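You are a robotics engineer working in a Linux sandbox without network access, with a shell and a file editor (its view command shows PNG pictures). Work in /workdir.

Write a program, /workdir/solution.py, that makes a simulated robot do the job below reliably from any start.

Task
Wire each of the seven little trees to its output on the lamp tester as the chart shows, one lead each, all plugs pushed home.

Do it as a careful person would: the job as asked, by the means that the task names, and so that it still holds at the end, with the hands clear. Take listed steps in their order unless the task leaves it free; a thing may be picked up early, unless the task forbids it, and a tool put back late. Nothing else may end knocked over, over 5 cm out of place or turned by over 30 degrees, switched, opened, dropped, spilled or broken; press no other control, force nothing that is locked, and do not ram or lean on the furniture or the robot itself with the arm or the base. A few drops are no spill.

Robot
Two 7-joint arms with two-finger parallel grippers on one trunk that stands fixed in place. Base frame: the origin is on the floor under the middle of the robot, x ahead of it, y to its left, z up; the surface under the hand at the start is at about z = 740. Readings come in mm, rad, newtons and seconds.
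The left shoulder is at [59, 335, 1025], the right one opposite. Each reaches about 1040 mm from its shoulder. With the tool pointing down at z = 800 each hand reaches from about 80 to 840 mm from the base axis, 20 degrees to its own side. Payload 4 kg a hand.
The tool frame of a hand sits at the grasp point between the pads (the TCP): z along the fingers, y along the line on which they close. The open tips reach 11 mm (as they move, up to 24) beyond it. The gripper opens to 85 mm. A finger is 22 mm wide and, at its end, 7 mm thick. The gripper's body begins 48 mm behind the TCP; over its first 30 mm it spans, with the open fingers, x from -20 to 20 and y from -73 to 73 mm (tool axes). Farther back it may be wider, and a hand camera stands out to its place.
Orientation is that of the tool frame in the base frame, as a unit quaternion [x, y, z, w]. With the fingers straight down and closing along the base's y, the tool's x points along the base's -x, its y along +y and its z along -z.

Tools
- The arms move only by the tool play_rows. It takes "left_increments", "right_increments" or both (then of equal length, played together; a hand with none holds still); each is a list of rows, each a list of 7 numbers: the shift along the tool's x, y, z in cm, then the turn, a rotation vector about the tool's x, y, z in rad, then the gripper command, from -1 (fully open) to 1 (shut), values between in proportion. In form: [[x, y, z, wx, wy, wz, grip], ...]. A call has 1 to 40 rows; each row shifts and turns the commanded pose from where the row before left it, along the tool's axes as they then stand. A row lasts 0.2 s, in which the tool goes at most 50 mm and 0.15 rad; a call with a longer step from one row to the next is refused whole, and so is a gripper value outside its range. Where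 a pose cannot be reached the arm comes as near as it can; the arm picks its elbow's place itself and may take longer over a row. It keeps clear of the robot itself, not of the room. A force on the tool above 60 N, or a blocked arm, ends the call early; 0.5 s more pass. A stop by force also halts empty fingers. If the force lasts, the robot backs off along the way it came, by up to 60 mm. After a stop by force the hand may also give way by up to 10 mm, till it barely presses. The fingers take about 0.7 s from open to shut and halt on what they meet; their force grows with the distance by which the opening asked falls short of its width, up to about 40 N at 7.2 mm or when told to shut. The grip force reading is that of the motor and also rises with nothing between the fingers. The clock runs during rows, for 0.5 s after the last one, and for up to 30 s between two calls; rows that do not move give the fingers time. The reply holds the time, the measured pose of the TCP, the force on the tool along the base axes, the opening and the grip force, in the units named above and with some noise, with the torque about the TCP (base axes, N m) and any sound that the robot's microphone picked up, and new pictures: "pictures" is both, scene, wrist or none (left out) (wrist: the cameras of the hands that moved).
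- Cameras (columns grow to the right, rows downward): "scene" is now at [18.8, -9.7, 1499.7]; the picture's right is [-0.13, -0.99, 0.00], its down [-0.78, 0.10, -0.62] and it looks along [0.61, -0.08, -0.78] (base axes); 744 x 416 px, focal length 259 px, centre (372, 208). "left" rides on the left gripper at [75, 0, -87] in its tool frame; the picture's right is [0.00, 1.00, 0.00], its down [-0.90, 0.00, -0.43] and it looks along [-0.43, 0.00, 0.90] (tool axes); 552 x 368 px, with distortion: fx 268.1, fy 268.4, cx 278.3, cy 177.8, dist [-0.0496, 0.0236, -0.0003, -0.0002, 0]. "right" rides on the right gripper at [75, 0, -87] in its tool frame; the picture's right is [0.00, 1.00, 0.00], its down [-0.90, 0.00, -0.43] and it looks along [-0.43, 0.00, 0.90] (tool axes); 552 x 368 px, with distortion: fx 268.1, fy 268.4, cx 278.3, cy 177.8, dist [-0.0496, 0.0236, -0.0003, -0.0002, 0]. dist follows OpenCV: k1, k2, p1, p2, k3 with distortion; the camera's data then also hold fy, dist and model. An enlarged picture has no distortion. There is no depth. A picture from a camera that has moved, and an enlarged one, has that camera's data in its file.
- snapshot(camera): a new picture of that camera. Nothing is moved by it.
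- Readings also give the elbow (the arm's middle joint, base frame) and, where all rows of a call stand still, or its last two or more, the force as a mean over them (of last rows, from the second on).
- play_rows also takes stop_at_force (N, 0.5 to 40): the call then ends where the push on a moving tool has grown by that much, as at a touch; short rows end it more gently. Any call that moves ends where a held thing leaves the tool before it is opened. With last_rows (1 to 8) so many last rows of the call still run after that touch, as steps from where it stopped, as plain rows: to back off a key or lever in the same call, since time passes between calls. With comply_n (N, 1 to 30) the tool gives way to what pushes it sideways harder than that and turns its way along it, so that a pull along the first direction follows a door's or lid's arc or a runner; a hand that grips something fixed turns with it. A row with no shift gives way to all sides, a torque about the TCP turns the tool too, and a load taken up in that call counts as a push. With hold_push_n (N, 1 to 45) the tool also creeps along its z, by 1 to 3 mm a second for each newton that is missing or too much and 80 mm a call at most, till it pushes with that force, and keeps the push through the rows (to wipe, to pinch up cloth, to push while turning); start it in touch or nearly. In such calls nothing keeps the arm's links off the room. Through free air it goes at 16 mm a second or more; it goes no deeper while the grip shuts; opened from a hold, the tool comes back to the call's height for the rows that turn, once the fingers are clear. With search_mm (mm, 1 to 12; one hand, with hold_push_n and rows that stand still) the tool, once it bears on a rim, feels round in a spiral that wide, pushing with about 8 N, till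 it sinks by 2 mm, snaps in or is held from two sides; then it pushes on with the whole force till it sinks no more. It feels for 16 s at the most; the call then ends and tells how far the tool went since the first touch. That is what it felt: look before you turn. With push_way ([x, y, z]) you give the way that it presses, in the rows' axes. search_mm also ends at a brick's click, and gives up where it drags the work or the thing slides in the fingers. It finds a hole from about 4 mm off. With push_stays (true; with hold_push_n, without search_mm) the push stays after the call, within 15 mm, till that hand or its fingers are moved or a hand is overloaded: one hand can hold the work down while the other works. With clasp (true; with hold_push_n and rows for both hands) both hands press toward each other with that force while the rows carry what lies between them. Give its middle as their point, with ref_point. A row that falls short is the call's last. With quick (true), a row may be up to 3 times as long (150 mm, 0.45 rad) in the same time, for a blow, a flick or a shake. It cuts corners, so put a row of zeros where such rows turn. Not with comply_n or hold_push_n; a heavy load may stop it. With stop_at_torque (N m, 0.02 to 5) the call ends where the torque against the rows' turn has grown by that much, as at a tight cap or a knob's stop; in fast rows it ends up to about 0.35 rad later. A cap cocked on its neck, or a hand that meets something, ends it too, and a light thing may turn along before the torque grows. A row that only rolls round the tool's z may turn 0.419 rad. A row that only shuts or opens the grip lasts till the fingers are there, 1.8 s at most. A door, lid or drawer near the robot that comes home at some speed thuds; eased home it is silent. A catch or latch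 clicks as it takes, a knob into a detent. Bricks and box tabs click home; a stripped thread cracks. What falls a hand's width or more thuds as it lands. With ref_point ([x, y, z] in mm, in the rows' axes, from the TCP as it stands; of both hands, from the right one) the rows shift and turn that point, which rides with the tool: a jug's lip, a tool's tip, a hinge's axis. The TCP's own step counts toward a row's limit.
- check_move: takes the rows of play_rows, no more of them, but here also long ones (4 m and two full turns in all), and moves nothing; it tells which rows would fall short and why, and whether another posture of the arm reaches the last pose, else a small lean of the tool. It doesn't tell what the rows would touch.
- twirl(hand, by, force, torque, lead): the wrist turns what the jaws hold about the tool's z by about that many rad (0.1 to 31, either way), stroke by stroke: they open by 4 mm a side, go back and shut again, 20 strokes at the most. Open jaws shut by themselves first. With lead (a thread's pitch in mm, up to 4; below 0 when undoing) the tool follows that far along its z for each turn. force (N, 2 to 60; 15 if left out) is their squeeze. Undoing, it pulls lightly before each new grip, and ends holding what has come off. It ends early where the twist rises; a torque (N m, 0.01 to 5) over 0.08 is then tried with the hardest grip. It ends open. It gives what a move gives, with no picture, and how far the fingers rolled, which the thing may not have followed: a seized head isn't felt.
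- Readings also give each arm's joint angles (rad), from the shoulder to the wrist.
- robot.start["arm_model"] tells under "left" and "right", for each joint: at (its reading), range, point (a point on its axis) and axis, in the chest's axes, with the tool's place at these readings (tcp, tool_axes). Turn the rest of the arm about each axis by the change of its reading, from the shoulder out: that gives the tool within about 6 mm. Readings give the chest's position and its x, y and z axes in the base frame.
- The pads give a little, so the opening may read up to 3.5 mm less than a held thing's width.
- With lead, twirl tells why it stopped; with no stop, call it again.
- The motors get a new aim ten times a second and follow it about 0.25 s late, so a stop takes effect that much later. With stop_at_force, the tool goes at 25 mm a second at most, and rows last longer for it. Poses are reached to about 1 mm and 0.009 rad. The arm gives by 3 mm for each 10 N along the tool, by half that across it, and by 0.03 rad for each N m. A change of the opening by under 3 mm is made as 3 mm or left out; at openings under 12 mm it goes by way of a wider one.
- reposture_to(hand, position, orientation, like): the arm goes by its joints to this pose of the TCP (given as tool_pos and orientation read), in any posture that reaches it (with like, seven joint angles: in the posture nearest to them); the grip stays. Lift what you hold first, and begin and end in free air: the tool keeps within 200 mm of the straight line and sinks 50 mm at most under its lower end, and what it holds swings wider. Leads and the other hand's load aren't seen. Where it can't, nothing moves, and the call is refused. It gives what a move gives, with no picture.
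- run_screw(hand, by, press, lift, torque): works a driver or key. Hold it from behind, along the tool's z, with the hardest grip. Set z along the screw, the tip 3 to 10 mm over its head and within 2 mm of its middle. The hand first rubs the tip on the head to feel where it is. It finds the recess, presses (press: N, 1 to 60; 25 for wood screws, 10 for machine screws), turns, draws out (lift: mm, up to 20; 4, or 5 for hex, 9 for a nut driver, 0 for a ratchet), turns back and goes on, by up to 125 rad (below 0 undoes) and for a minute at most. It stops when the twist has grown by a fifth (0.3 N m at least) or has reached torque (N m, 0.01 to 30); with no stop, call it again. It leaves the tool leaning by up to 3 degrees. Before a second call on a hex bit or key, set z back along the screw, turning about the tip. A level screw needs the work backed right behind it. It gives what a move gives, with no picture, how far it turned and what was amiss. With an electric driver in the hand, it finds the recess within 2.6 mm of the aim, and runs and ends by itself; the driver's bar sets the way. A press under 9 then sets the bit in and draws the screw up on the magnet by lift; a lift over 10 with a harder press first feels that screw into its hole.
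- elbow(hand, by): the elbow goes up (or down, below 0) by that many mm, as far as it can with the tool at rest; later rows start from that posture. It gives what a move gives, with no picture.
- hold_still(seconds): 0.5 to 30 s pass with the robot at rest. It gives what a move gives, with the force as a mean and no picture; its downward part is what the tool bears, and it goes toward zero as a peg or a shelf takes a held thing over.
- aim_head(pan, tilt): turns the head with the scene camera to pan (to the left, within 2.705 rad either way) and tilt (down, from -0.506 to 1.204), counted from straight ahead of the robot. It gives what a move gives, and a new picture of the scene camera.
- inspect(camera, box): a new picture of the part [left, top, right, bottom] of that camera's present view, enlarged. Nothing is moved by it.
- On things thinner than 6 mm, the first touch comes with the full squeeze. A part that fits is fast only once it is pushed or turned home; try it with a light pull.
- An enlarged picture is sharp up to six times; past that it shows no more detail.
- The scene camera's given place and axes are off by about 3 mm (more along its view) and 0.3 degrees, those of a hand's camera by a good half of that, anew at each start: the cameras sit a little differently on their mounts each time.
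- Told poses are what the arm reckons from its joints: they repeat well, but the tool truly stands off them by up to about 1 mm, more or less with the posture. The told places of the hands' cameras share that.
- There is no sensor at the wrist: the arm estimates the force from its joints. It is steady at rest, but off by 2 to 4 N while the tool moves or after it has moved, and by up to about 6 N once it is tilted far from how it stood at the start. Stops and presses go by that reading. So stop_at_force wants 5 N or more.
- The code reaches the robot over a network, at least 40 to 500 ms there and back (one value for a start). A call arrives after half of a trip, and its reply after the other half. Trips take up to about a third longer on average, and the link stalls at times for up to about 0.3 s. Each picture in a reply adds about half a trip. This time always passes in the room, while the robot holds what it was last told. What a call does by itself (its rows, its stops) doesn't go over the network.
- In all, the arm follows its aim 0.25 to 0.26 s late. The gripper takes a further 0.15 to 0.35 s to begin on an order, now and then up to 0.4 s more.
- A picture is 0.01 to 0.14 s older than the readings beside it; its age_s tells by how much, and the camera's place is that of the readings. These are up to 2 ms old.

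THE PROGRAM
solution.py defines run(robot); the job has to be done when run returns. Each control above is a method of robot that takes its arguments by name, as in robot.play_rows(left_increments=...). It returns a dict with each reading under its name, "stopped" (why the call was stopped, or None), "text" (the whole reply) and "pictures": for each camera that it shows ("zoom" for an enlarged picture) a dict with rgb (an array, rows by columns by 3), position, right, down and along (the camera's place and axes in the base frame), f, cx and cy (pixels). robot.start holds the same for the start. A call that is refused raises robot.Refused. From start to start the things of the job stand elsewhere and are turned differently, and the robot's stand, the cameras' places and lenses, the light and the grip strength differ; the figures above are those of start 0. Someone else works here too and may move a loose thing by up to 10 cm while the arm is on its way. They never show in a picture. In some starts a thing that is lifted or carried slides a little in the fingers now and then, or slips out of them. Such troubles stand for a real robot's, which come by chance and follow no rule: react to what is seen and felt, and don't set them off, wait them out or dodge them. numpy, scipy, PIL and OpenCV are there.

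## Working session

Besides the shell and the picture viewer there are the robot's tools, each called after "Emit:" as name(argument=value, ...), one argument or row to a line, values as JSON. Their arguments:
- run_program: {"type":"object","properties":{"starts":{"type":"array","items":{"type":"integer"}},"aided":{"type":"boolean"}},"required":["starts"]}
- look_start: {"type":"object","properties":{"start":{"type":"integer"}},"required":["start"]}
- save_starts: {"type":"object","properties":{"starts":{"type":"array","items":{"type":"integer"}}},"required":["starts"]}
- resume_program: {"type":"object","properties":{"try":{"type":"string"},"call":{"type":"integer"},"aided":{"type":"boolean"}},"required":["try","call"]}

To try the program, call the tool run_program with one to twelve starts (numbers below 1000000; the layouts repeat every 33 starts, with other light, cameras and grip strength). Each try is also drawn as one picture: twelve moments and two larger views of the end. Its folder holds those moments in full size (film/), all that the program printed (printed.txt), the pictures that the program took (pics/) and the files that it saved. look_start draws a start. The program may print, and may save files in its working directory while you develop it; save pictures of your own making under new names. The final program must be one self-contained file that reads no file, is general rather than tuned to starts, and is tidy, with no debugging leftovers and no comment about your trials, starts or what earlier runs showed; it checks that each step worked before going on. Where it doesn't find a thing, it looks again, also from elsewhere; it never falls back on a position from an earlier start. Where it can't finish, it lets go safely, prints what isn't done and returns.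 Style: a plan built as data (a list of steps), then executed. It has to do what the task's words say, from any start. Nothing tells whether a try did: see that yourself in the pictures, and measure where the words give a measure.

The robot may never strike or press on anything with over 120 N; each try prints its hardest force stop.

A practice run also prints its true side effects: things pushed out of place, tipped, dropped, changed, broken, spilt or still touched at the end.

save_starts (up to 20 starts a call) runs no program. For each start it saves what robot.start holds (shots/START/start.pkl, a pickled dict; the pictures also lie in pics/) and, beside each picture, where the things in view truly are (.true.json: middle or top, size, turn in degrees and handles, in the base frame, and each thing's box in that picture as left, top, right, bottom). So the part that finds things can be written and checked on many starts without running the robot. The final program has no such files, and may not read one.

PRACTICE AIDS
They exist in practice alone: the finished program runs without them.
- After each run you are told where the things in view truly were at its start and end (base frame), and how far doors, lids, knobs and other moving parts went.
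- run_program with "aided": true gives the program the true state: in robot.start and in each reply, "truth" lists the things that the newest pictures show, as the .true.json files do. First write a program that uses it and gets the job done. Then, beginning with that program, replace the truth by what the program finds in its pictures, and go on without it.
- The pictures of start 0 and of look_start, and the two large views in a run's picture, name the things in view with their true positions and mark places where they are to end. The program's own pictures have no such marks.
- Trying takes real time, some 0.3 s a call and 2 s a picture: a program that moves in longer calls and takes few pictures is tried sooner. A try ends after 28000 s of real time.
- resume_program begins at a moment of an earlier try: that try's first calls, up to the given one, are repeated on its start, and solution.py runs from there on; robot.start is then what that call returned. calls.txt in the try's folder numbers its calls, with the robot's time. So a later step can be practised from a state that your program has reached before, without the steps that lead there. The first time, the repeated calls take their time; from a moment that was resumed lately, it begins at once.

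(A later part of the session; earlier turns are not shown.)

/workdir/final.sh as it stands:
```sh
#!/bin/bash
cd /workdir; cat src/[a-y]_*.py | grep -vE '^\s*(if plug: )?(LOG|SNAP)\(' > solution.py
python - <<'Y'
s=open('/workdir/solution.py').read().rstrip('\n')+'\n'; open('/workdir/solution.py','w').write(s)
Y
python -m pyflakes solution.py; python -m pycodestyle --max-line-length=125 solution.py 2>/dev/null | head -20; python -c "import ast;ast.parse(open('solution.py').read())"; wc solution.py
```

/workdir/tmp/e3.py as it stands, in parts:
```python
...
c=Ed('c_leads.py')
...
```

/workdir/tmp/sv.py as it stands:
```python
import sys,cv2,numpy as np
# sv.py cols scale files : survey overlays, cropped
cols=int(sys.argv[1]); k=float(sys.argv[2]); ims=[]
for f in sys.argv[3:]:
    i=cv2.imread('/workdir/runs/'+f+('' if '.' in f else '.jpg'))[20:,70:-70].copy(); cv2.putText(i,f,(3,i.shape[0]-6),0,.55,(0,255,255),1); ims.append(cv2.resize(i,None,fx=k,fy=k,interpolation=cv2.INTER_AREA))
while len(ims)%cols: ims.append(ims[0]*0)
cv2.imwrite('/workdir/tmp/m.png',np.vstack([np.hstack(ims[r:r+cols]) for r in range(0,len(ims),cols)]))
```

Emit:
run_program(
  starts=[77,110,112,145,71,107,76,90,65,73,84,87],
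)

```text
start 77: the program ran to its end; ended at 994 s after 383 calls; force stops 0; side effects: none; picture: runs/047_start77/film.png
truly, at the start (base frame, mm): test lead middle [427.0, 55.0, 743.0]; lead plug middle [436.0, 299.0, 747.0], turned 177.0 degrees; lead plug middle [420.0, -189.0, 747.0], turned -1.0 degrees; test lead middle [445.0, -118.0, 742.0]; lead plug middle [440.0, 126.0, 747.0], turned -179.0 degrees; lead plug middle [452.0, -362.0, 747.0], turned 2.0 degrees; test lead middle [489.0, 21.0, 743.0]; lead plug middle [497.0, 265.0, 747.0], turned -2.0 degrees; lead plug middle [479.0, -222.0, 747.0], turned 177.0 degrees; test lead middle [561.0, -82.0, 744.0]; lead plug middle [581.0, 147.0, 747.0], turned -160.0 degrees; lead plug middle [509.0, -311.0, 747.0], turned 8.0 degrees; test lead middle [538.0, -4.0, 744.0]; lead plug middle [565.0, 238.0, 747.0], turned 175.0 degrees; lead plug middle [514.0, -246.0, 747.0], turned -22.0 degrees; test lead middle [528.0, -121.0, 743.0]
truly, at the end (base frame, mm): test lead middle [514.0, 111.0, 751.0]; lead plug middle [637.0, 35.0, 770.0], turned 88.0 degrees; lead plug middle [637.0, 186.0, 770.0], turned 92.0 degrees; test lead middle [511.0, -265.0, 752.0]; lead plug middle [637.0, -339.0, 770.0], turned 83.0 degrees; lead plug middle [637.0, -193.0, 770.0], turned -92.0 degrees; test lead middle [537.0, 153.0, 751.0]; lead plug middle [637.0, 310.0, 770.0], turned -95.0 degrees; test lead middle [529.0, -256.0, 754.0]; lead plug middle [637.0, -401.0, 770.0], turned -91.0 degrees; lead plug middle [637.0, -117.0, 770.0], turned -89.0 degrees; test lead middle [540.0, 79.0, 751.0]; lead plug middle [637.0, -79.0, 770.0], turned 89.0 degrees; test lead middle [529.0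, -22.0, 750.0]; lead plug middle [637.0, -155.0, 770.0], turned -89.0 degrees; test lead middle [523.0, -148.0, 749.0]
#383 All seven trees are wired.

start 110: the program ran to its end; ended at 936 s after 372 calls; force stops 0; side effects: none; picture: runs/047_start110/film.png
truly, at the start (base frame, mm): test lead middle [427.0, 55.0, 743.0]; lead plug middle [436.0, 299.0, 747.0], turned 177.0 degrees; lead plug middle [420.0, -189.0, 747.0], turned -1.0 degrees; test lead middle [445.0, -118.0, 742.0]; lead plug middle [440.0, 126.0, 747.0], turned -179.0 degrees; lead plug middle [452.0, -362.0, 747.0], turned 2.0 degrees; test lead middle [489.0, 21.0, 743.0]; lead plug middle [497.0, 265.0, 747.0], turned -2.0 degrees; lead plug middle [479.0, -222.0, 747.0], turned 177.0 degrees; test lead middle [561.0, -82.0, 744.0]; lead plug middle [581.0, 147.0, 747.0], turned -160.0 degrees; lead plug middle [509.0, -311.0, 747.0], turned 8.0 degrees; test lead middle [538.0, -4.0, 744.0]; lead plug middle [565.0, 238.0, 747.0], turned 175.0 degrees; lead plug middle [514.0, -246.0, 747.0], turned -22.0 degrees; test lead middle [528.0, -121.0, 743.0]
truly, at the end (base frame, mm): test lead middle [535.0, 154.0, 753.0]; lead plug middle [637.0, -2.0, 770.0], turned 89.0 degrees; lead plug middle [637.0, 311.0, 770.0], turned 91.0 degrees; test lead middle [526.0, -254.0, 752.0]; lead plug middle [637.0, -394.0, 770.0], turned 88.0 degrees; lead plug middle [637.0, -116.0, 770.0], turned 92.0 degrees; test lead middle [541.0, 82.0, 751.0]; lead plug middle [637.0, -78.0, 770.0], turned -88.0 degrees; lead plug middle [637.0, 249.0, 770.0], turned -95.0 degrees; test lead middle [513.0, 100.0, 756.0]; lead plug middle [637.0, 36.0, 770.0], turned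 -90.0 degrees; lead plug middle [637.0, 187.0, 770.0], turned -90.0 degrees; test lead middle [520.0, -152.0, 751.0]; lead plug middle [637.0, -270.0, 770.0], turned 89.0 degrees; lead plug middle [637.0, -40.0, 770.0], turned -96.0 degrees; test lead middle [545.0, -15.0, 761.0]
#372 All seven trees are wired.

start 112: the program ran to its end; ended at 890 s after 361 calls; force stops 0; side effects: none; picture: runs/047_start112/film.png
truly, at the start (base frame, mm): test lead middle [444.0, 17.0, 743.0]; lead plug middle [468.0, 260.0, 747.0], turned 175.0 degrees; lead plug middle [422.0, -226.0, 747.0], turned -5.0 degrees; test lead middle [410.0, -158.0, 742.0]; lead plug middle [407.0, 86.0, 747.0], turned -180.0 degrees; lead plug middle [414.0, -402.0, 747.0], turned 1.0 degrees; test lead middle [386.0, 54.0, 743.0]; lead plug middle [409.0, 297.0, 747.0], turned -5.0 degrees; lead plug middle [362.0, -189.0, 747.0], turned 174.0 degrees; test lead middle [452.0, -96.0, 743.0]; lead plug middle [416.0, 143.0, 747.0], turned -156.0 degrees; lead plug middle [457.0, -340.0, 747.0], turned 0.0 degrees; test lead middle [480.0, 152.0, 743.0]; lead plug middle [478.0, 394.0, 747.0], turned 3.0 degrees; lead plug middle [413.0, -73.0, 750.0], turned 142.0 degrees; test lead middle [508.0, -53.0, 743.0]
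truly, at the end (base frame, mm): test lead middle [493.0, 127.0, 750.0]; lead plug middle [587.0, -29.0, 770.0], turned 89.0 degrees; lead plug middle [587.0, 298.0, 770.0], turned 92.0 degrees; test lead middle [462.0, -227.0, 752.0]; lead plug middle [587.0, -293.0, 770.0], turned 87.0 degrees; lead plug middle [587.0, -143.0, 770.0], turned -92.0 degrees; test lead middle [487.0, 204.0, 751.0]; lead plug middle [587.0, 47.0, 770.0], turned -88.0 degrees; lead plug middle [587.0, 360.0, 770.0], turned -94.0 degrees; test lead middle [473.0, -102.0, 751.0]; lead plug middle [587.0, -230.0, 770.0], turned -87.0 degrees; lead plug middle [587.0, 9.0, 770.0], turned -91.0 degrees; test lead middle [461.0, 157.0, 751.0]; lead plug middle [587.0, 85.0, 770.0], turned 89.0 degrees; lead plug middle [587.0, 236.0, 770.0], turned 92.0 degrees; test lead middle [479.0, -213.0, 752.0]
#361 All seven trees are wired.

start 145: the program ran to its end; ended at 917 s after 366 calls; force stops 0; side effects: none; picture: runs/047_start145/film.png
truly, at the start (base frame, mm): test lead middle [444.0, 17.0, 743.0]; lead plug middle [468.0, 260.0, 747.0], turned 175.0 degrees; lead plug middle [422.0, -226.0, 747.0], turned -5.0 degrees; test lead middle [410.0, -158.0, 742.0]; lead plug middle [407.0, 86.0, 747.0], turned -180.0 degrees; lead plug middle [414.0, -402.0, 747.0], turned 1.0 degrees; test lead middle [386.0, 54.0, 743.0]; lead plug middle [409.0, 297.0, 747.0], turned -5.0 degrees; lead plug middle [362.0, -189.0, 747.0], turned 174.0 degrees; test lead middle [452.0, -96.0, 743.0]; lead plug middle [416.0, 143.0, 747.0], turned -156.0 degrees; lead plug middle [457.0, -340.0, 747.0], turned 0.0 degrees; test lead middle [480.0, 153.0, 743.0]; lead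 plug middle [478.0, 394.0, 747.0], turned 3.0 degrees; lead plug middle [413.0, -73.0, 750.0], turned 142.0 degrees; test lead middle [508.0, -53.0, 743.0]
truly, at the end (base frame, mm): test lead middle [493.0, 126.0, 751.0]; lead plug middle [587.0, -28.0, 770.0], turned 87.0 degrees; lead plug middle [587.0, 298.0, 770.0], turned -93.0 degrees; test lead middle [461.0, -217.0, 752.0]; lead plug middle [587.0, -292.0, 770.0], turned 86.0 degrees; lead plug middle [587.0, -142.0, 770.0], turned -92.0 degrees; test lead middle [486.0, 203.0, 751.0]; lead plug middle [587.0, 48.0, 770.0], turned -88.0 degrees; lead plug middle [587.0, 361.0, 770.0], turned 102.0 degrees; test lead middle [472.0, -105.0, 750.0]; lead plug middle [587.0, -230.0, 770.0], turned 81.0 degrees; lead plug middle [587.0, 10.0, 770.0], turned -91.0 degrees; test lead middle [462.0, 158.0, 752.0]; lead plug middle [587.0, 86.0, 770.0], turned -90.0 degrees; lead plug middle [587.0, 237.0, 770.0], turned -90.0 degrees; test lead middle [479.0, -213.0, 751.0]
#366 All seven trees are wired.

start 71: the program ran to its end; ended at 968 s after 353 calls; force stops 0; side effects: none; picture: runs/047_start71/film.png
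truly, at the start (base frame, mm): test lead middle [480.0, 162.0, 744.0]; lead plug middle [475.0, 404.0, 747.0], turned -179.0 degrees; lead plug middle [550.0, -60.0, 747.0], turned 42.0 degrees; test lead middle [498.0, -125.0, 743.0]; lead plug middle [491.0, 119.0, 747.0], turned -180.0 degrees; lead plug middle [506.0, -368.0, 747.0], turned 1.0 degrees; test lead middle [489.0, -14.0, 743.0]; lead plug middle [507.0, 229.0, 747.0], turned -2.0 degrees; lead plug middle [468.0, -257.0, 747.0], turned 175.0 degrees; test lead middle [563.0, -42.0, 743.0]; lead plug middle [555.0, 202.0, 747.0], turned 2.0 degrees; lead plug middle [569.0, -286.0, 747.0], turned -179.0 degrees; test lead middle [590.0, 134.0, 742.0]; lead plug middle [586.0, 378.0, 747.0], turned -179.0 degrees; lead plug middle [597.0, -109.0, 747.0], turned 2.0 degrees; test lead middle [618.0, -157.0, 743.0]
truly, at the end (base frame, mm): test lead middle [564.0, 144.0, 752.0]; lead plug middle [687.0, 84.0, 770.0], turned 90.0 degrees; lead plug middle [687.0, 236.0, 770.0], turned 91.0 degrees; test lead middle [561.0, -221.0, 752.0]; lead plug middle [687.0, -297.0, 770.0], turned 87.0 degrees; lead plug middle [687.0, -144.0, 770.0], turned 94.0 degrees; test lead middle [581.0, -212.0, 751.0]; lead plug middle [687.0, -359.0, 770.0], turned -84.0 degrees; lead plug middle [687.0, -68.0, 770.0], turned -104.0 degrees; test lead middle [571.0, -110.0, 751.0]; lead plug middle [687.0, -235.0, 770.0], turned 87.0 degrees; lead plug middle [687.0, 8.0, 770.0], turned 95.0 degrees; test lead middle [579.0, 35.0, 749.0]; lead plug middle [687.0, -105.0, 770.0], turned -89.0 degrees; test lead middle [587.0, 200.0, 751.0]; lead plug middle [687.0, 360.0, 770.0], turned -98.0 degrees
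#353 All seven trees are wired.

start 107: the program ran to its end; ended at 971 s after 392 calls; force stops 0; side effects: none; picture: runs/047_start107/film.png
truly, at the start (base frame, mm): test lead middle [475.0, 119.0, 743.0]; lead plug middle [490.0, 363.0, 747.0], turned 176.0 degrees; lead plug middle [461.0, -124.0, 747.0], turned -3.0 degrees; test lead middle [488.0, -86.0, 742.0]; lead plug middle [502.0, 158.0, 747.0], turned 176.0 degrees; lead plug middle [475.0, -329.0, 747.0], turned -3.0 degrees; test lead middle [532.0, 106.0, 743.0]; lead plug middle [531.0, 350.0, 747.0], turned 0.0 degrees; lead plug middle [530.0, -138.0, 747.0], turned 179.0 degrees; test lead middle [567.0, -100.0, 743.0]; lead plug middle [565.0, 144.0, 747.0], turned 1.0 degrees; lead plug middle [566.0, -344.0, 747.0], turned 180.0 degrees; test lead middle [610.0, 118.0, 742.0]; lead plug middle [620.0, 362.0, 747.0], turned 177.0 degrees; lead plug middle [601.0, -126.0, 747.0], turned -2.0 degrees; test lead middle [675.0, -216.0, 742.0]
truly, at the end (base frame, mm): test lead middle [569.0, -104.0, 754.0]; lead plug middle [687.0, -220.0, 770.0], turned 88.0 degrees; lead plug middle [687.0, 9.0, 770.0], turned -91.0 degrees; test lead middle [561.0, -220.0, 752.0]; lead plug middle [687.0, -282.0, 770.0], turned 91.0 degrees; lead plug middle [687.0, -143.0, 770.0], turned -92.0 degrees; test lead middle [596.0, 125.0, 754.0]; lead plug middle [687.0, -29.0, 770.0], turned -88.0 degrees; lead plug middle [687.0, 299.0, 770.0], turned -92.0 degrees; test lead middle [590.0, 5.0, 749.0]; lead plug middle [687.0, -105.0, 770.0], turned -89.0 degrees; test lead middle [577.0, -201.0, 753.0]; lead plug middle [687.0, -344.0, 770.0], turned 88.0 degrees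; lead plug middle [687.0, -67.0, 770.0], turned -100.0 degrees; test lead middle [568.0, 167.0, 751.0]; lead plug middle [687.0, 85.0, 770.0], turned -90.0 degrees
#392 All seven trees are wired.

start 76: the program ran to its end; ended at 981 s after 386 calls; force stops 0; side effects: none; picture: runs/047_start76/film.png
truly, at the start (base frame, mm): test lead middle [459.0, 101.0, 743.0]; lead plug middle [446.0, 344.0, 747.0], turned 3.0 degrees; lead plug middle [466.0, -143.0, 747.0], turned -177.0 degrees; test lead middle [526.0, -163.0, 743.0]; lead plug middle [493.0, 79.0, 747.0], turned 14.0 degrees; lead plug middle [547.0, -406.0, 747.0], turned -176.0 degrees; test lead middle [514.0, 101.0, 743.0]; lead plug middle [507.0, 345.0, 747.0], turned 3.0 degrees; lead plug middle [486.0, -139.0, 747.0], turned 162.0 degrees; test lead middle [606.0, -23.0, 743.0]; lead plug middle [575.0, 218.0, 747.0], turned -180.0 degrees; lead plug middle [647.0, -262.0, 747.0], turned 8.0 degrees; test lead middle [592.0, 112.0, 743.0]; lead plug middle [591.0, 355.0, 747.0], turned 2.0 degrees; lead plug middle [562.0, -129.0, 747.0], turned 169.0 degrees; test lead middle [623.0, -98.0, 743.0]
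truly, at the end (base frame, mm): test lead middle [562.0, 170.0, 752.0]; lead plug middle [687.0, 85.0, 770.0], turned -90.0 degrees; lead plug middle [687.0, 237.0, 770.0], turned -93.0 degrees; test lead middle [561.0, -218.0, 752.0]; lead plug middle [687.0, -288.0, 770.0], turned 90.0 degrees; lead plug middle [687.0, -143.0, 770.0], turned 91.0 degrees; test lead middle [571.0, -110.0, 752.0]; lead plug middle [687.0, -226.0, 770.0], turned -90.0 degrees; lead plug middle [687.0, 9.0, 770.0], turned -90.0 degrees; test lead middle [580.0, 32.0, 750.0]; lead plug middle [687.0, -105.0, 770.0], turned -89.0 degrees; lead plug middle [687.0, 175.0, 770.0], turned -91.0 degrees; test lead middle [585.0, 202.0, 752.0]; lead plug middle [687.0, 47.0, 770.0], turned 89.0 degrees; lead plug middle [687.0, 361.0, 770.0], turned 91.0 degrees; test lead middle [578.0, -207.0, 752.0]
#131  2 long trough: the fingers did not close on one cord
#386 All seven trees are wired.

start 90: the program ran to its end; ended at 910 s after 369 calls; force stops 0; side effects: none; picture: runs/047_start90/film.png
truly, at the start (base frame, mm): test lead middle [480.0, -36.0, 743.0]; lead plug middle [504.0, 207.0, 747.0], turned 174.0 degrees; lead plug middle [458.0, -279.0, 747.0], turned -5.0 degrees; test lead middle [552.0, -262.0, 742.0]; lead plug middle [513.0, -21.0, 747.0], turned -171.0 degrees; lead plug middle [593.0, -503.0, 747.0], turned 10.0 degrees; test lead middle [598.0, -67.0, 743.0]; lead plug middle [609.0, 177.0, 747.0], turned -2.0 degrees; lead plug middle [584.0, -310.0, 747.0], turned 174.0 degrees; test lead middle [680.0, -109.0, 743.0]; lead plug middle [671.0, 133.0, 747.0], turned 11.0 degrees; lead plug middle [673.0, -352.0, 747.0], turned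 179.0 degrees; test lead middle [592.0, 51.0, 743.0]; lead plug middle [606.0, 294.0, 747.0], turned 177.0 degrees; lead plug middle [553.0, -188.0, 747.0], turned -24.0 degrees; test lead middle [572.0, -148.0, 743.0]
truly, at the end (base frame, mm): test lead middle [580.0, -22.0, 750.0]; lead plug middle [687.0, -155.0, 770.0], turned -89.0 degrees; lead plug middle [687.0, 124.0, 770.0], turned -93.0 degrees; test lead middle [571.0, -166.0, 751.0]; lead plug middle [687.0, -284.0, 770.0], turned 87.0 degrees; lead plug middle [687.0, -41.0, 770.0], turned 92.0 degrees; test lead middle [563.0, 108.0, 752.0]; lead plug middle [687.0, 35.0, 770.0], turned -89.0 degrees; lead plug middle [687.0, 186.0, 770.0], turned -94.0 degrees; test lead middle [562.0, -266.0, 752.0]; lead plug middle [687.0, -346.0, 770.0], turned 93.0 degrees; lead plug middle [687.0, -193.0, 770.0], turned 91.0 degrees; test lead middle [587.0, 148.0, 752.0]; lead plug middle [687.0, -3.0, 770.0], turned -86.0 degrees; lead plug middle [687.0, 310.0, 770.0], turned 94.0 degrees; test lead middle [581.0, -264.0, 752.0]
#369 All seven trees are wired.

start 65: the program ran to its end; ended at 975 s after 372 calls; force stops 0; side effects: none; picture: runs/047_start65/film.png
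truly, at the start (base frame, mm): test lead middle [482.0, 146.0, 743.0]; lead plug middle [494.0, 390.0, 747.0], turned 177.0 degrees; lead plug middle [472.0, -98.0, 747.0], turned -2.0 degrees; test lead middle [487.0, -177.0, 742.0]; lead plug middle [492.0, 67.0, 747.0], turned 179.0 degrees; lead plug middle [485.0, -421.0, 747.0], turned 0.0 degrees; test lead middle [512.0, 28.0, 743.0]; lead plug middle [512.0, 271.0, 747.0], turned -8.0 degrees; lead plug middle [527.0, -216.0, 747.0], turned -177.0 degrees; test lead middle [581.0, -87.0, 743.0]; lead plug middle [559.0, 156.0, 747.0], turned 4.0 degrees; lead plug middle [603.0, -330.0, 747.0], turned -176.0 degrees; test lead middle [585.0, 87.0, 743.0]; lead plug middle [573.0, 331.0, 747.0], turned -177.0 degrees; lead plug middle [607.0, -155.0, 747.0], turned 5.0 degrees; test lead middle [567.0, -161.0, 743.0]
truly, at the end (base frame, mm): test lead middle [562.0, 116.0, 752.0]; lead plug middle [687.0, 36.0, 770.0], turned 89.0 degrees; lead plug middle [687.0, 186.0, 770.0], turned 92.0 degrees; test lead middle [561.0, -268.0, 752.0]; lead plug middle [687.0, -345.0, 770.0], turned 88.0 degrees; lead plug middle [687.0, -192.0, 770.0], turned 91.0 degrees; test lead middle [591.0, 76.0, 752.0]; lead plug middle [687.0, -78.0, 770.0], turned -90.0 degrees; lead plug middle [687.0, 248.0, 770.0], turned 93.0 degrees; test lead middle [586.0, -35.0, 750.0]; lead plug middle [687.0, -154.0, 770.0], turned -89.0 degrees; lead plug middle [687.0, 124.0, 770.0], turned -90.0 degrees; test lead middle [579.0, -261.0, 753.0]; lead plug middle [687.0, -407.0, 770.0], turned 89.0 degrees; lead plug middle [687.0, -116.0, 770.0], turned 91.0 degrees; test lead middle [572.0, -167.0, 751.0]
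#188  1 tester: the plug is not where it was
#372 All seven trees are wired.

start 73: the program ran to its end; ended at 1105 s after 405 calls; force stops 0; side effects: none; picture: runs/047_start73/film.png
truly, at the start (base frame, mm): test lead middle [499.0, 169.0, 743.0]; lead plug middle [556.0, 405.0, 747.0], turned -18.0 degrees; lead plug middle [428.0, -61.0, 747.0], turned 176.0 degrees; test lead middle [439.0, -104.0, 742.0]; lead plug middle [450.0, 139.0, 747.0], turned 175.0 degrees; lead plug middle [432.0, -348.0, 747.0], turned -2.0 degrees; test lead middle [508.0, 27.0, 743.0]; lead plug middle [508.0, 268.0, 747.0], turned 2.0 degrees; lead plug middle [483.0, -216.0, 747.0], turned 178.0 degrees; test lead middle [543.0, -79.0, 743.0]; lead plug middle [582.0, 160.0, 747.0], turned -3.0 degrees; lead plug middle [452.0, -301.0, 747.0], turned 146.0 degrees; test lead middle [532.0, -5.0, 762.0]; lead plug middle [458.0, 210.0, 747.0], turned -172.0 degrees; lead plug middle [694.0, -85.0, 817.0], turned 110.0 degrees; test lead middle [546.0, -188.0, 743.0]
truly, at the end (base frame, mm): test lead middle [541.0, 83.0, 750.0]; lead plug middle [637.0, -78.0, 770.0], turned 88.0 degrees; lead plug middle [637.0, 248.0, 770.0], turned 91.0 degrees; test lead middle [529.0, -257.0, 752.0]; lead plug middle [637.0, -403.0, 770.0], turned 88.0 degrees; lead plug middle [637.0, -116.0, 770.0], turned 91.0 degrees; test lead middle [522.0, -165.0, 751.0]; lead plug middle [637.0, -279.0, 770.0], turned 75.0 degrees; lead plug middle [637.0, -40.0, 770.0], turned -91.0 degrees; test lead middle [512.0, 110.0, 751.0]; lead plug middle [637.0, 36.0, 770.0], turned -89.0 degrees; lead plug middle [637.0, 187.0, 770.0], turned 94.0 degrees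; test lead middle [529.0, -22.0, 750.0]; lead plug middle [637.0, -154.0, 770.0], turned 85.0 degrees; lead plug middle [637.0, 125.0, 770.0], turned -93.0 degrees; test lead middle [511.0, -261.0, 755.0]
#405 All seven trees are wired.

start 84: the program ran to its end; ended at 889 s after 360 calls; force stops 0; side effects: none; picture: runs/047_start84/film.png
truly, at the start (base frame, mm): test lead middle [477.0, 200.0, 742.0]; lead plug middle [529.0, 438.0, 747.0], turned 167.0 degrees; lead plug middle [425.0, -37.0, 747.0], turned -7.0 degrees; test lead middle [449.0, -87.0, 743.0]; lead plug middle [447.0, 157.0, 747.0], turned 176.0 degrees; lead plug middle [454.0, -330.0, 747.0], turned 1.0 degrees; test lead middle [494.0, -15.0, 743.0]; lead plug middle [520.0, 222.0, 747.0], turned 10.0 degrees; lead plug middle [477.0, -254.0, 747.0], turned -171.0 degrees; test lead middle [480.0, -138.0, 743.0]; lead plug middle [485.0, 102.0, 747.0], turned -13.0 degrees; lead plug middle [494.0, -379.0, 747.0], turned 175.0 degrees; test lead middle [606.0, 54.0, 743.0]; lead plug middle [560.0, 287.0, 747.0], turned 177.0 degrees; lead plug middle [605.0, -179.0, 747.0], turned -19.0 degrees; test lead middle [558.0, -71.0, 743.0]
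truly, at the end (base frame, mm): test lead middle [541.0, 128.0, 752.0]; lead plug middle [637.0, -28.0, 770.0], turned 89.0 degrees; lead plug middle [637.0, 292.0, 770.0], turned 93.0 degrees; test lead middle [511.0, 152.0, 752.0]; lead plug middle [637.0, 86.0, 770.0], turned 89.0 degrees; lead plug middle [637.0, 230.0, 770.0], turned 92.0 degrees; test lead middle [528.0, 34.0, 749.0]; lead plug middle [637.0, -104.0, 770.0], turned -89.0 degrees; lead plug middle [637.0, 168.0, 770.0], turned -94.0 degrees; test lead middle [528.0, -206.0, 752.0]; lead plug middle [637.0, -351.0, 770.0], turned 88.0 degrees; lead plug middle [637.0, -66.0, 770.0], turned 91.0 degrees; test lead middle [511.0, -221.0, 752.0]; lead plug middle [637.0, -288.0, 770.0], turned -82.0 degrees; lead plug middle [637.0, -142.0, 770.0], turned 90.0 degrees; test lead middle [522.0, -118.0, 751.0]
#360 All seven trees are wired.

start 87: the program ran to its end; ended at 940 s after 373 calls; force stops 0; side effects: none; picture: runs/047_start87/film.png
truly, at the start (base frame, mm): test lead middle [428.0, -14.0, 743.0]; lead plug middle [415.0, 230.0, 747.0], turned -177.0 degrees; lead plug middle [442.0, -257.0, 747.0], turned 4.0 degrees; test lead middle [366.0, -47.0, 742.0]; lead plug middle [352.0, 197.0, 747.0], turned -177.0 degrees; lead plug middle [381.0, -290.0, 747.0], turned 4.0 degrees; test lead middle [546.0, -20.0, 743.0]; lead plug middle [529.0, 222.0, 747.0], turned 7.0 degrees; lead plug middle [557.0, -264.0, 747.0], turned -176.0 degrees; test lead middle [469.0, -164.0, 743.0]; lead plug middle [453.0, 80.0, 747.0], turned 4.0 degrees; lead plug middle [483.0, -407.0, 747.0], turned -177.0 degrees; test lead middle [496.0, 160.0, 742.0]; lead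 plug middle [492.0, 404.0, 747.0], turned -179.0 degrees; lead plug middle [502.0, -84.0, 747.0], turned 2.0 degrees; test lead middle [532.0, -102.0, 743.0]
truly, at the end (base frame, mm): test lead middle [480.0, 25.0, 749.0]; lead plug middle [587.0, -111.0, 770.0], turned 89.0 degrees; lead plug middle [587.0, 175.0, 770.0], turned 95.0 degrees; test lead middle [462.0, 160.0, 752.0]; lead plug middle [587.0, 79.0, 770.0], turned 90.0 degrees; lead plug middle [587.0, 237.0, 770.0], turned 90.0 degrees; test lead middle [495.0, 142.0, 750.0]; lead plug middle [587.0, -35.0, 770.0], turned -88.0 degrees; lead plug middle [587.0, 299.0, 770.0], turned 94.0 degrees; test lead middle [462.0, -220.0, 751.0]; lead plug middle [587.0, -298.0, 770.0], turned 84.0 degrees; lead plug middle [587.0, -149.0, 770.0], turned 94.0 degrees; test lead middle [487.0, 198.0, 752.0]; lead plug middle [587.0, 41.0, 770.0], turned 89.0 degrees; lead plug middle [587.0, 361.0, 770.0], turned 92.0 degrees; test lead middle [479.0, -219.0, 751.0]
#373 All seven trees are wired.
```

```bash
cd /workdir/tmp; python sum.py 047 2>&1 | cut -c1-200 | head -80; python sv.py 3 0.5 $(cd ../runs; for d in 047_*; do ls $d/sv*.jpg | tail -1; done)
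```

```text
047_start107 971s St-11 Sl-3 Sl-12 Ss-12 shift#36 Ss-8 | #57 o6 hov(0,4) L(8,58,-0.2) PF(-2,5) prF#98 | #117 o4 L(-4,-36,-0.3) | #162 o2(c10) L(35,22,-0.5) | #207 o1 L(9,-28,-0.1) | #254 o3 L(42,-68,0

047_start110 936s St-7 Sl-6 Ss-1 Ss-8 | #36 o6(c25) L(-20,7,-0.3) NOGRASP shift#63 touch2 sure15 c30 P(5,2) | #99 o4 L(3,-28,-0.4) | #144 o2 L(26,70,-0.3) | #189 o1(c50) L(-8,-21,-0.6) | #236 o3 hov(-

047_start112 890s St1 St-7 Sl-6 Ss8 Ss-8 | #43 o6 P(7,-2) L(11,-19,-0.4) c40 touch3 | #88 o4 L(11,4,-0.3) c25 | #135 o2 L(3,-10,-0.5) | #180 o1 L(-1,-28,-0.6) | #225 o3 L(7,-7,0.4) | #270 o5 L(47,-75,

047_start145 917s St-2 St-10 Sl-7 Ss5 Ss-11 | #44 o6 hov(2,8) L(34,94,-0.4) c30 | #92 o4 L(1,-35,-0.3) | #137 o2 L(0,-23,-0.5) | #182 o1 L(-5,-43,-0.4) | #228 o3 L(1,-17,0.3) c25 | #276 o5 L(47,-67,0.

047_start65 974s St-4 Sl-4 Ss20 Ss-5 | #37 o6(c25) hov(4,-7) L(-7,4,-0.3) sure24 | #84 o4 pull#108 pinch#113 L(24,73,-0.4) | #140 o2(c123) L(16,64,-0.3) | #187 o1 !!#188 the plug is not where it was |

047_start71 966s St-8 Sl-5 Ss14 Ss-9 | #37 o6 L(11,63,-0.3) | #82 o4 L(10,6,-0.4) | #127 o2 L(-2,-39,-0.4) | #173 o1 L(-8,-46,-0.7) | #218 o3 hov(-6,3) L(-3,-14,0.3) | #263 o5 L(-5,5,0.3) sure17 | #30

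047_start73 1104s St-11 Sl-10 Ss5 Ss-14 | #37 o6 hov(-2,-4) L(15,32,-0.3) NOGRASP shift#61 touch4 c80 touch1 PF(3,0) | #104 o4 L(5,-1,-0.4) sure18 PF(1,-0) | #156 o2(c20) touch1 L(61,69,-0.4) touch1 s

047_start76 980s St-18 Sl-12 Sl-20 Ss1 Ss-17 | #43 o6 hov(-9,1) L(45,-15,-0.5) NOGRASP shift#68 touch3 | #102 o4 pull#126 pinch#131 !!#131 the fingers did not close on one cord L(-62,53,-0.1) sure11 c

047_start77 993s St-9 Sl-10 Ss-2 Ss-10 | #36 o6(c25) hov(-2,-6) pull#63 pinch#68 L(24,-14,-0.5) c25 | #97 o4 L(-12,-34,-0.5) sure16 | #142 o2 P(9,-1) L(-2,-18,-0.4) | #187 o1 P(10,-0) L(4,-23,-0.3) | 

047_start84 889s St-7 Sl-3 Ss-5 | #29 o6 L(-16,25,-0.2) NOGRASP shift#53 | #87 o4 L(16,-34,-0.5) | #132 o2 L(29,58,-0.4) | #177 o1 L(0,4,-0.4) sure20 | #223 o3 L(-3,-18,0.3) | #268 o5 L(1,-19,0.4) | #

047_start87 939s St-8 St-14 Sl-14 Ss-6 Ss-14 | #43 o6 hov(-2,5) L(4,-14,-0.5) | #89 o4 L(11,-10,-0.6) | #134 o2 L(12,-18,-0.6) P(-0,-0) | #179 o1 L(-5,63,-0.2) | #225 o3(c25) pull#251 pinch#256 L(36,-

047_start90 910s St-12 Sl-11 Ss-14 | #30 o6 L(4,-14,-0.4) | #76 o4(c10) L(31,70,-0.3) sure23 | #122 o2 L(0,16,-0.3) | #168 o1 L(-6,-40,-0.6) | #213 o3 L(15,7,0.6) P(-2,1) | #258 o5 L(13,-14,0.4) P(-1,
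```

View /workdir/tmp/m.png

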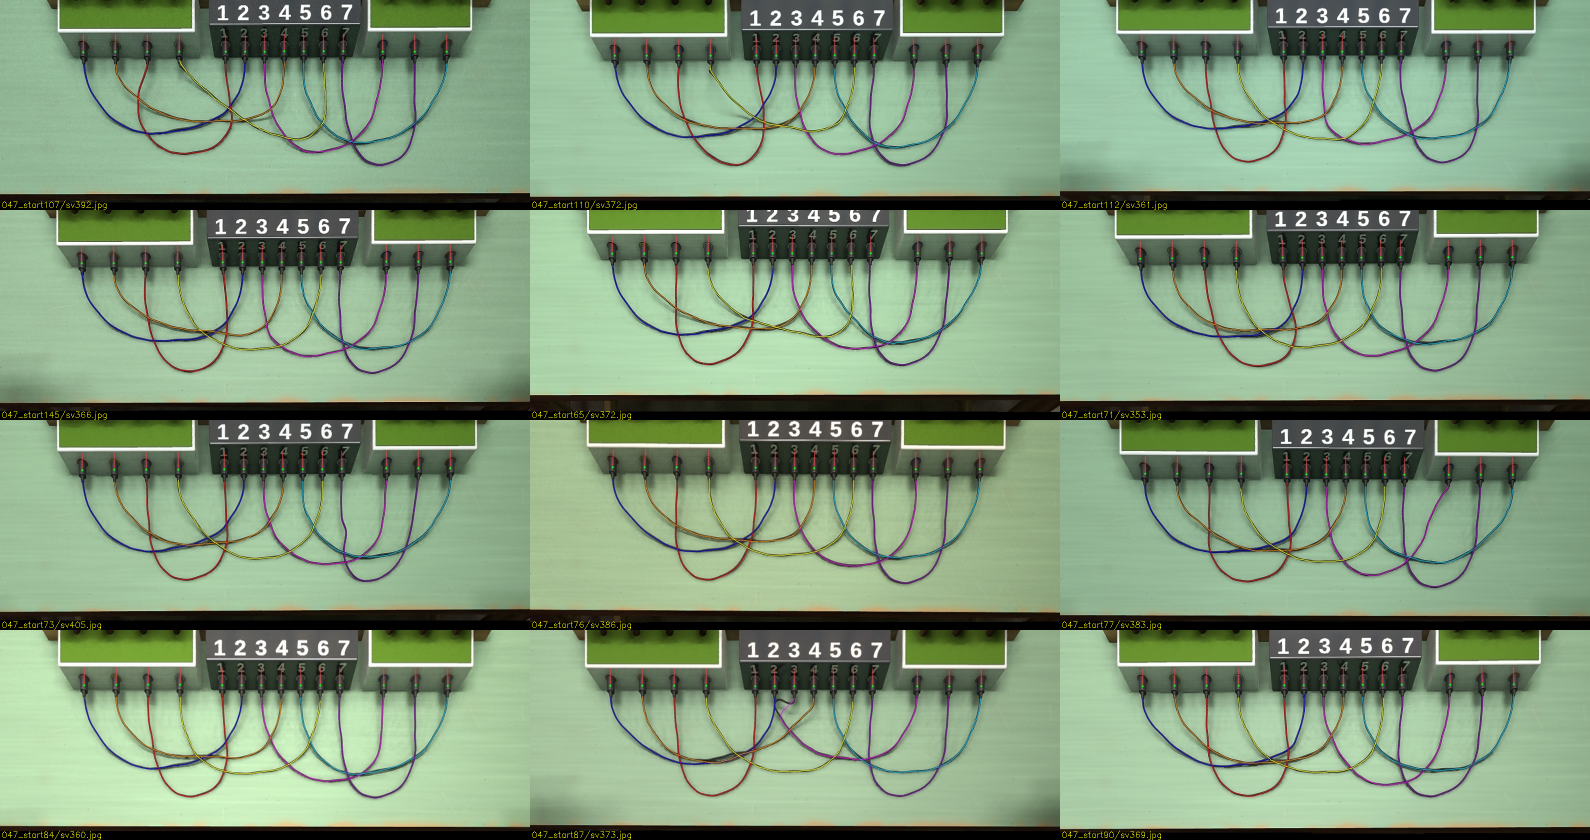

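```bash
cd /workdir; python - <<'X'
import pickle,cv2,numpy as np
ims=[]
for f in ['047_start87/sv373','047_start110/sv372']:
    d=pickle.load(open('runs/'+f+'.pkl','rb'))
    row=np.hstack([cv2.resize(c['rgb'],None,fx=400/c['rgb'].shape[0],fy=400/c['rgb'].shape[0]) for c in d['cams']]); ims.append(row[:,:,::-1])
w=min(i.shape[1] for i in ims)
cv2.imwrite('tmp/m.png',np.vstack([i[:,:w] for i in ims]))
X
sed -n '/^#2[2-9][0-9] /p' runs/047_start87/log.txt | cut -c1-200 | head -30
./final.sh; awk 'length>120{print FILENAME": "FNR": "length}' solution.py; grep -nE 'LOG|SNAP|pickle|open\(' solution.py; cp solution.py tmp/final_v10.py; rm -rf tmp/src_v10; cp -r src tmp/src_v10
```

```text
#225 558s survey 14 ([601.3, -38.0], -0.2) ([602.3, 263.5], 0.0) ([601.5, -300.3], -0.1)
#225 558s first socket 3 of the tester right [ 493.45 -207.45  747.  ] -1.73 -36 0 25.0 to [ 431.72 -330.    765.  ] -1.85
#226 564s hover [-3.78 -1.41] 0.0 False
#228 567s touch 0.2 False
#238 612s rings [0.65 0.  ] [-2.5   0.01  0.  ]
#240 620s push True [6.92 0.43] 0.1 lean 0.0 cam 0.88
#245 629s press True [-40.03   3.66] [-25.0, -4.9, 6.9] 8.6
#251 638s survey 13 ([602.3, -38.0], -0.2) ([602.3, 263.5], 0.0) ([601.5, -300.3], -0.1)
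#251 638s pull left ([494.0, -53.0, 765.0], np.float64(1.0)) ([535.0, 16.0, 773.0], np.float64(1.0))
#256 651s pinch 1.4 [485.9 -47.1 765.4] 0.55
#262 661s survey 14 ([601.3, -38.0], -0.2) ([602.3, 263.5], 0.0) ([601.5, -300.3], -0.1)
#262 661s second socket 1 of the short trough [ 467.75 -338.    747.  ] -1.57 10.28 ('right', -10.0, 0, 40)
#263 666s hover [-2.   2.2] 0.0 False
#265 669s touch 3.7 True
#270 679s rings [0.53 0.  ] [-3.    0.51  0.  ]
#272 686s push True [3.51 0.2 ] -0.9 lean 0.0 cam 1.0
#277 696s press True [-39.82   2.27] [-24.0, -0.4, 7.0] 9.4
#283 705s survey 14 ([601.3, -38.0], -0.2) ([602.3, 263.5], 0.0) ([601.5, -300.3], -0.1)
#283 705s first socket 5 of the tester right [ 558.55 -345.45  747.  ] -1.44 -10.0 0.1 10.0 to [ 421.72 -405.    765.  ] -1.88
#284 709s hover [-1.06 -0.13] 0.0 False
#286 713s touch 0.11 False
#294 755s rings [0.63 0.  ] [-1.5  0.5  0. ]
#296 761s push True [5.92 0.34] 0.13 lean 0.0 cam 0.88
 1690  9509 79225 solution.py
python3.13: No module named pyflakes
```

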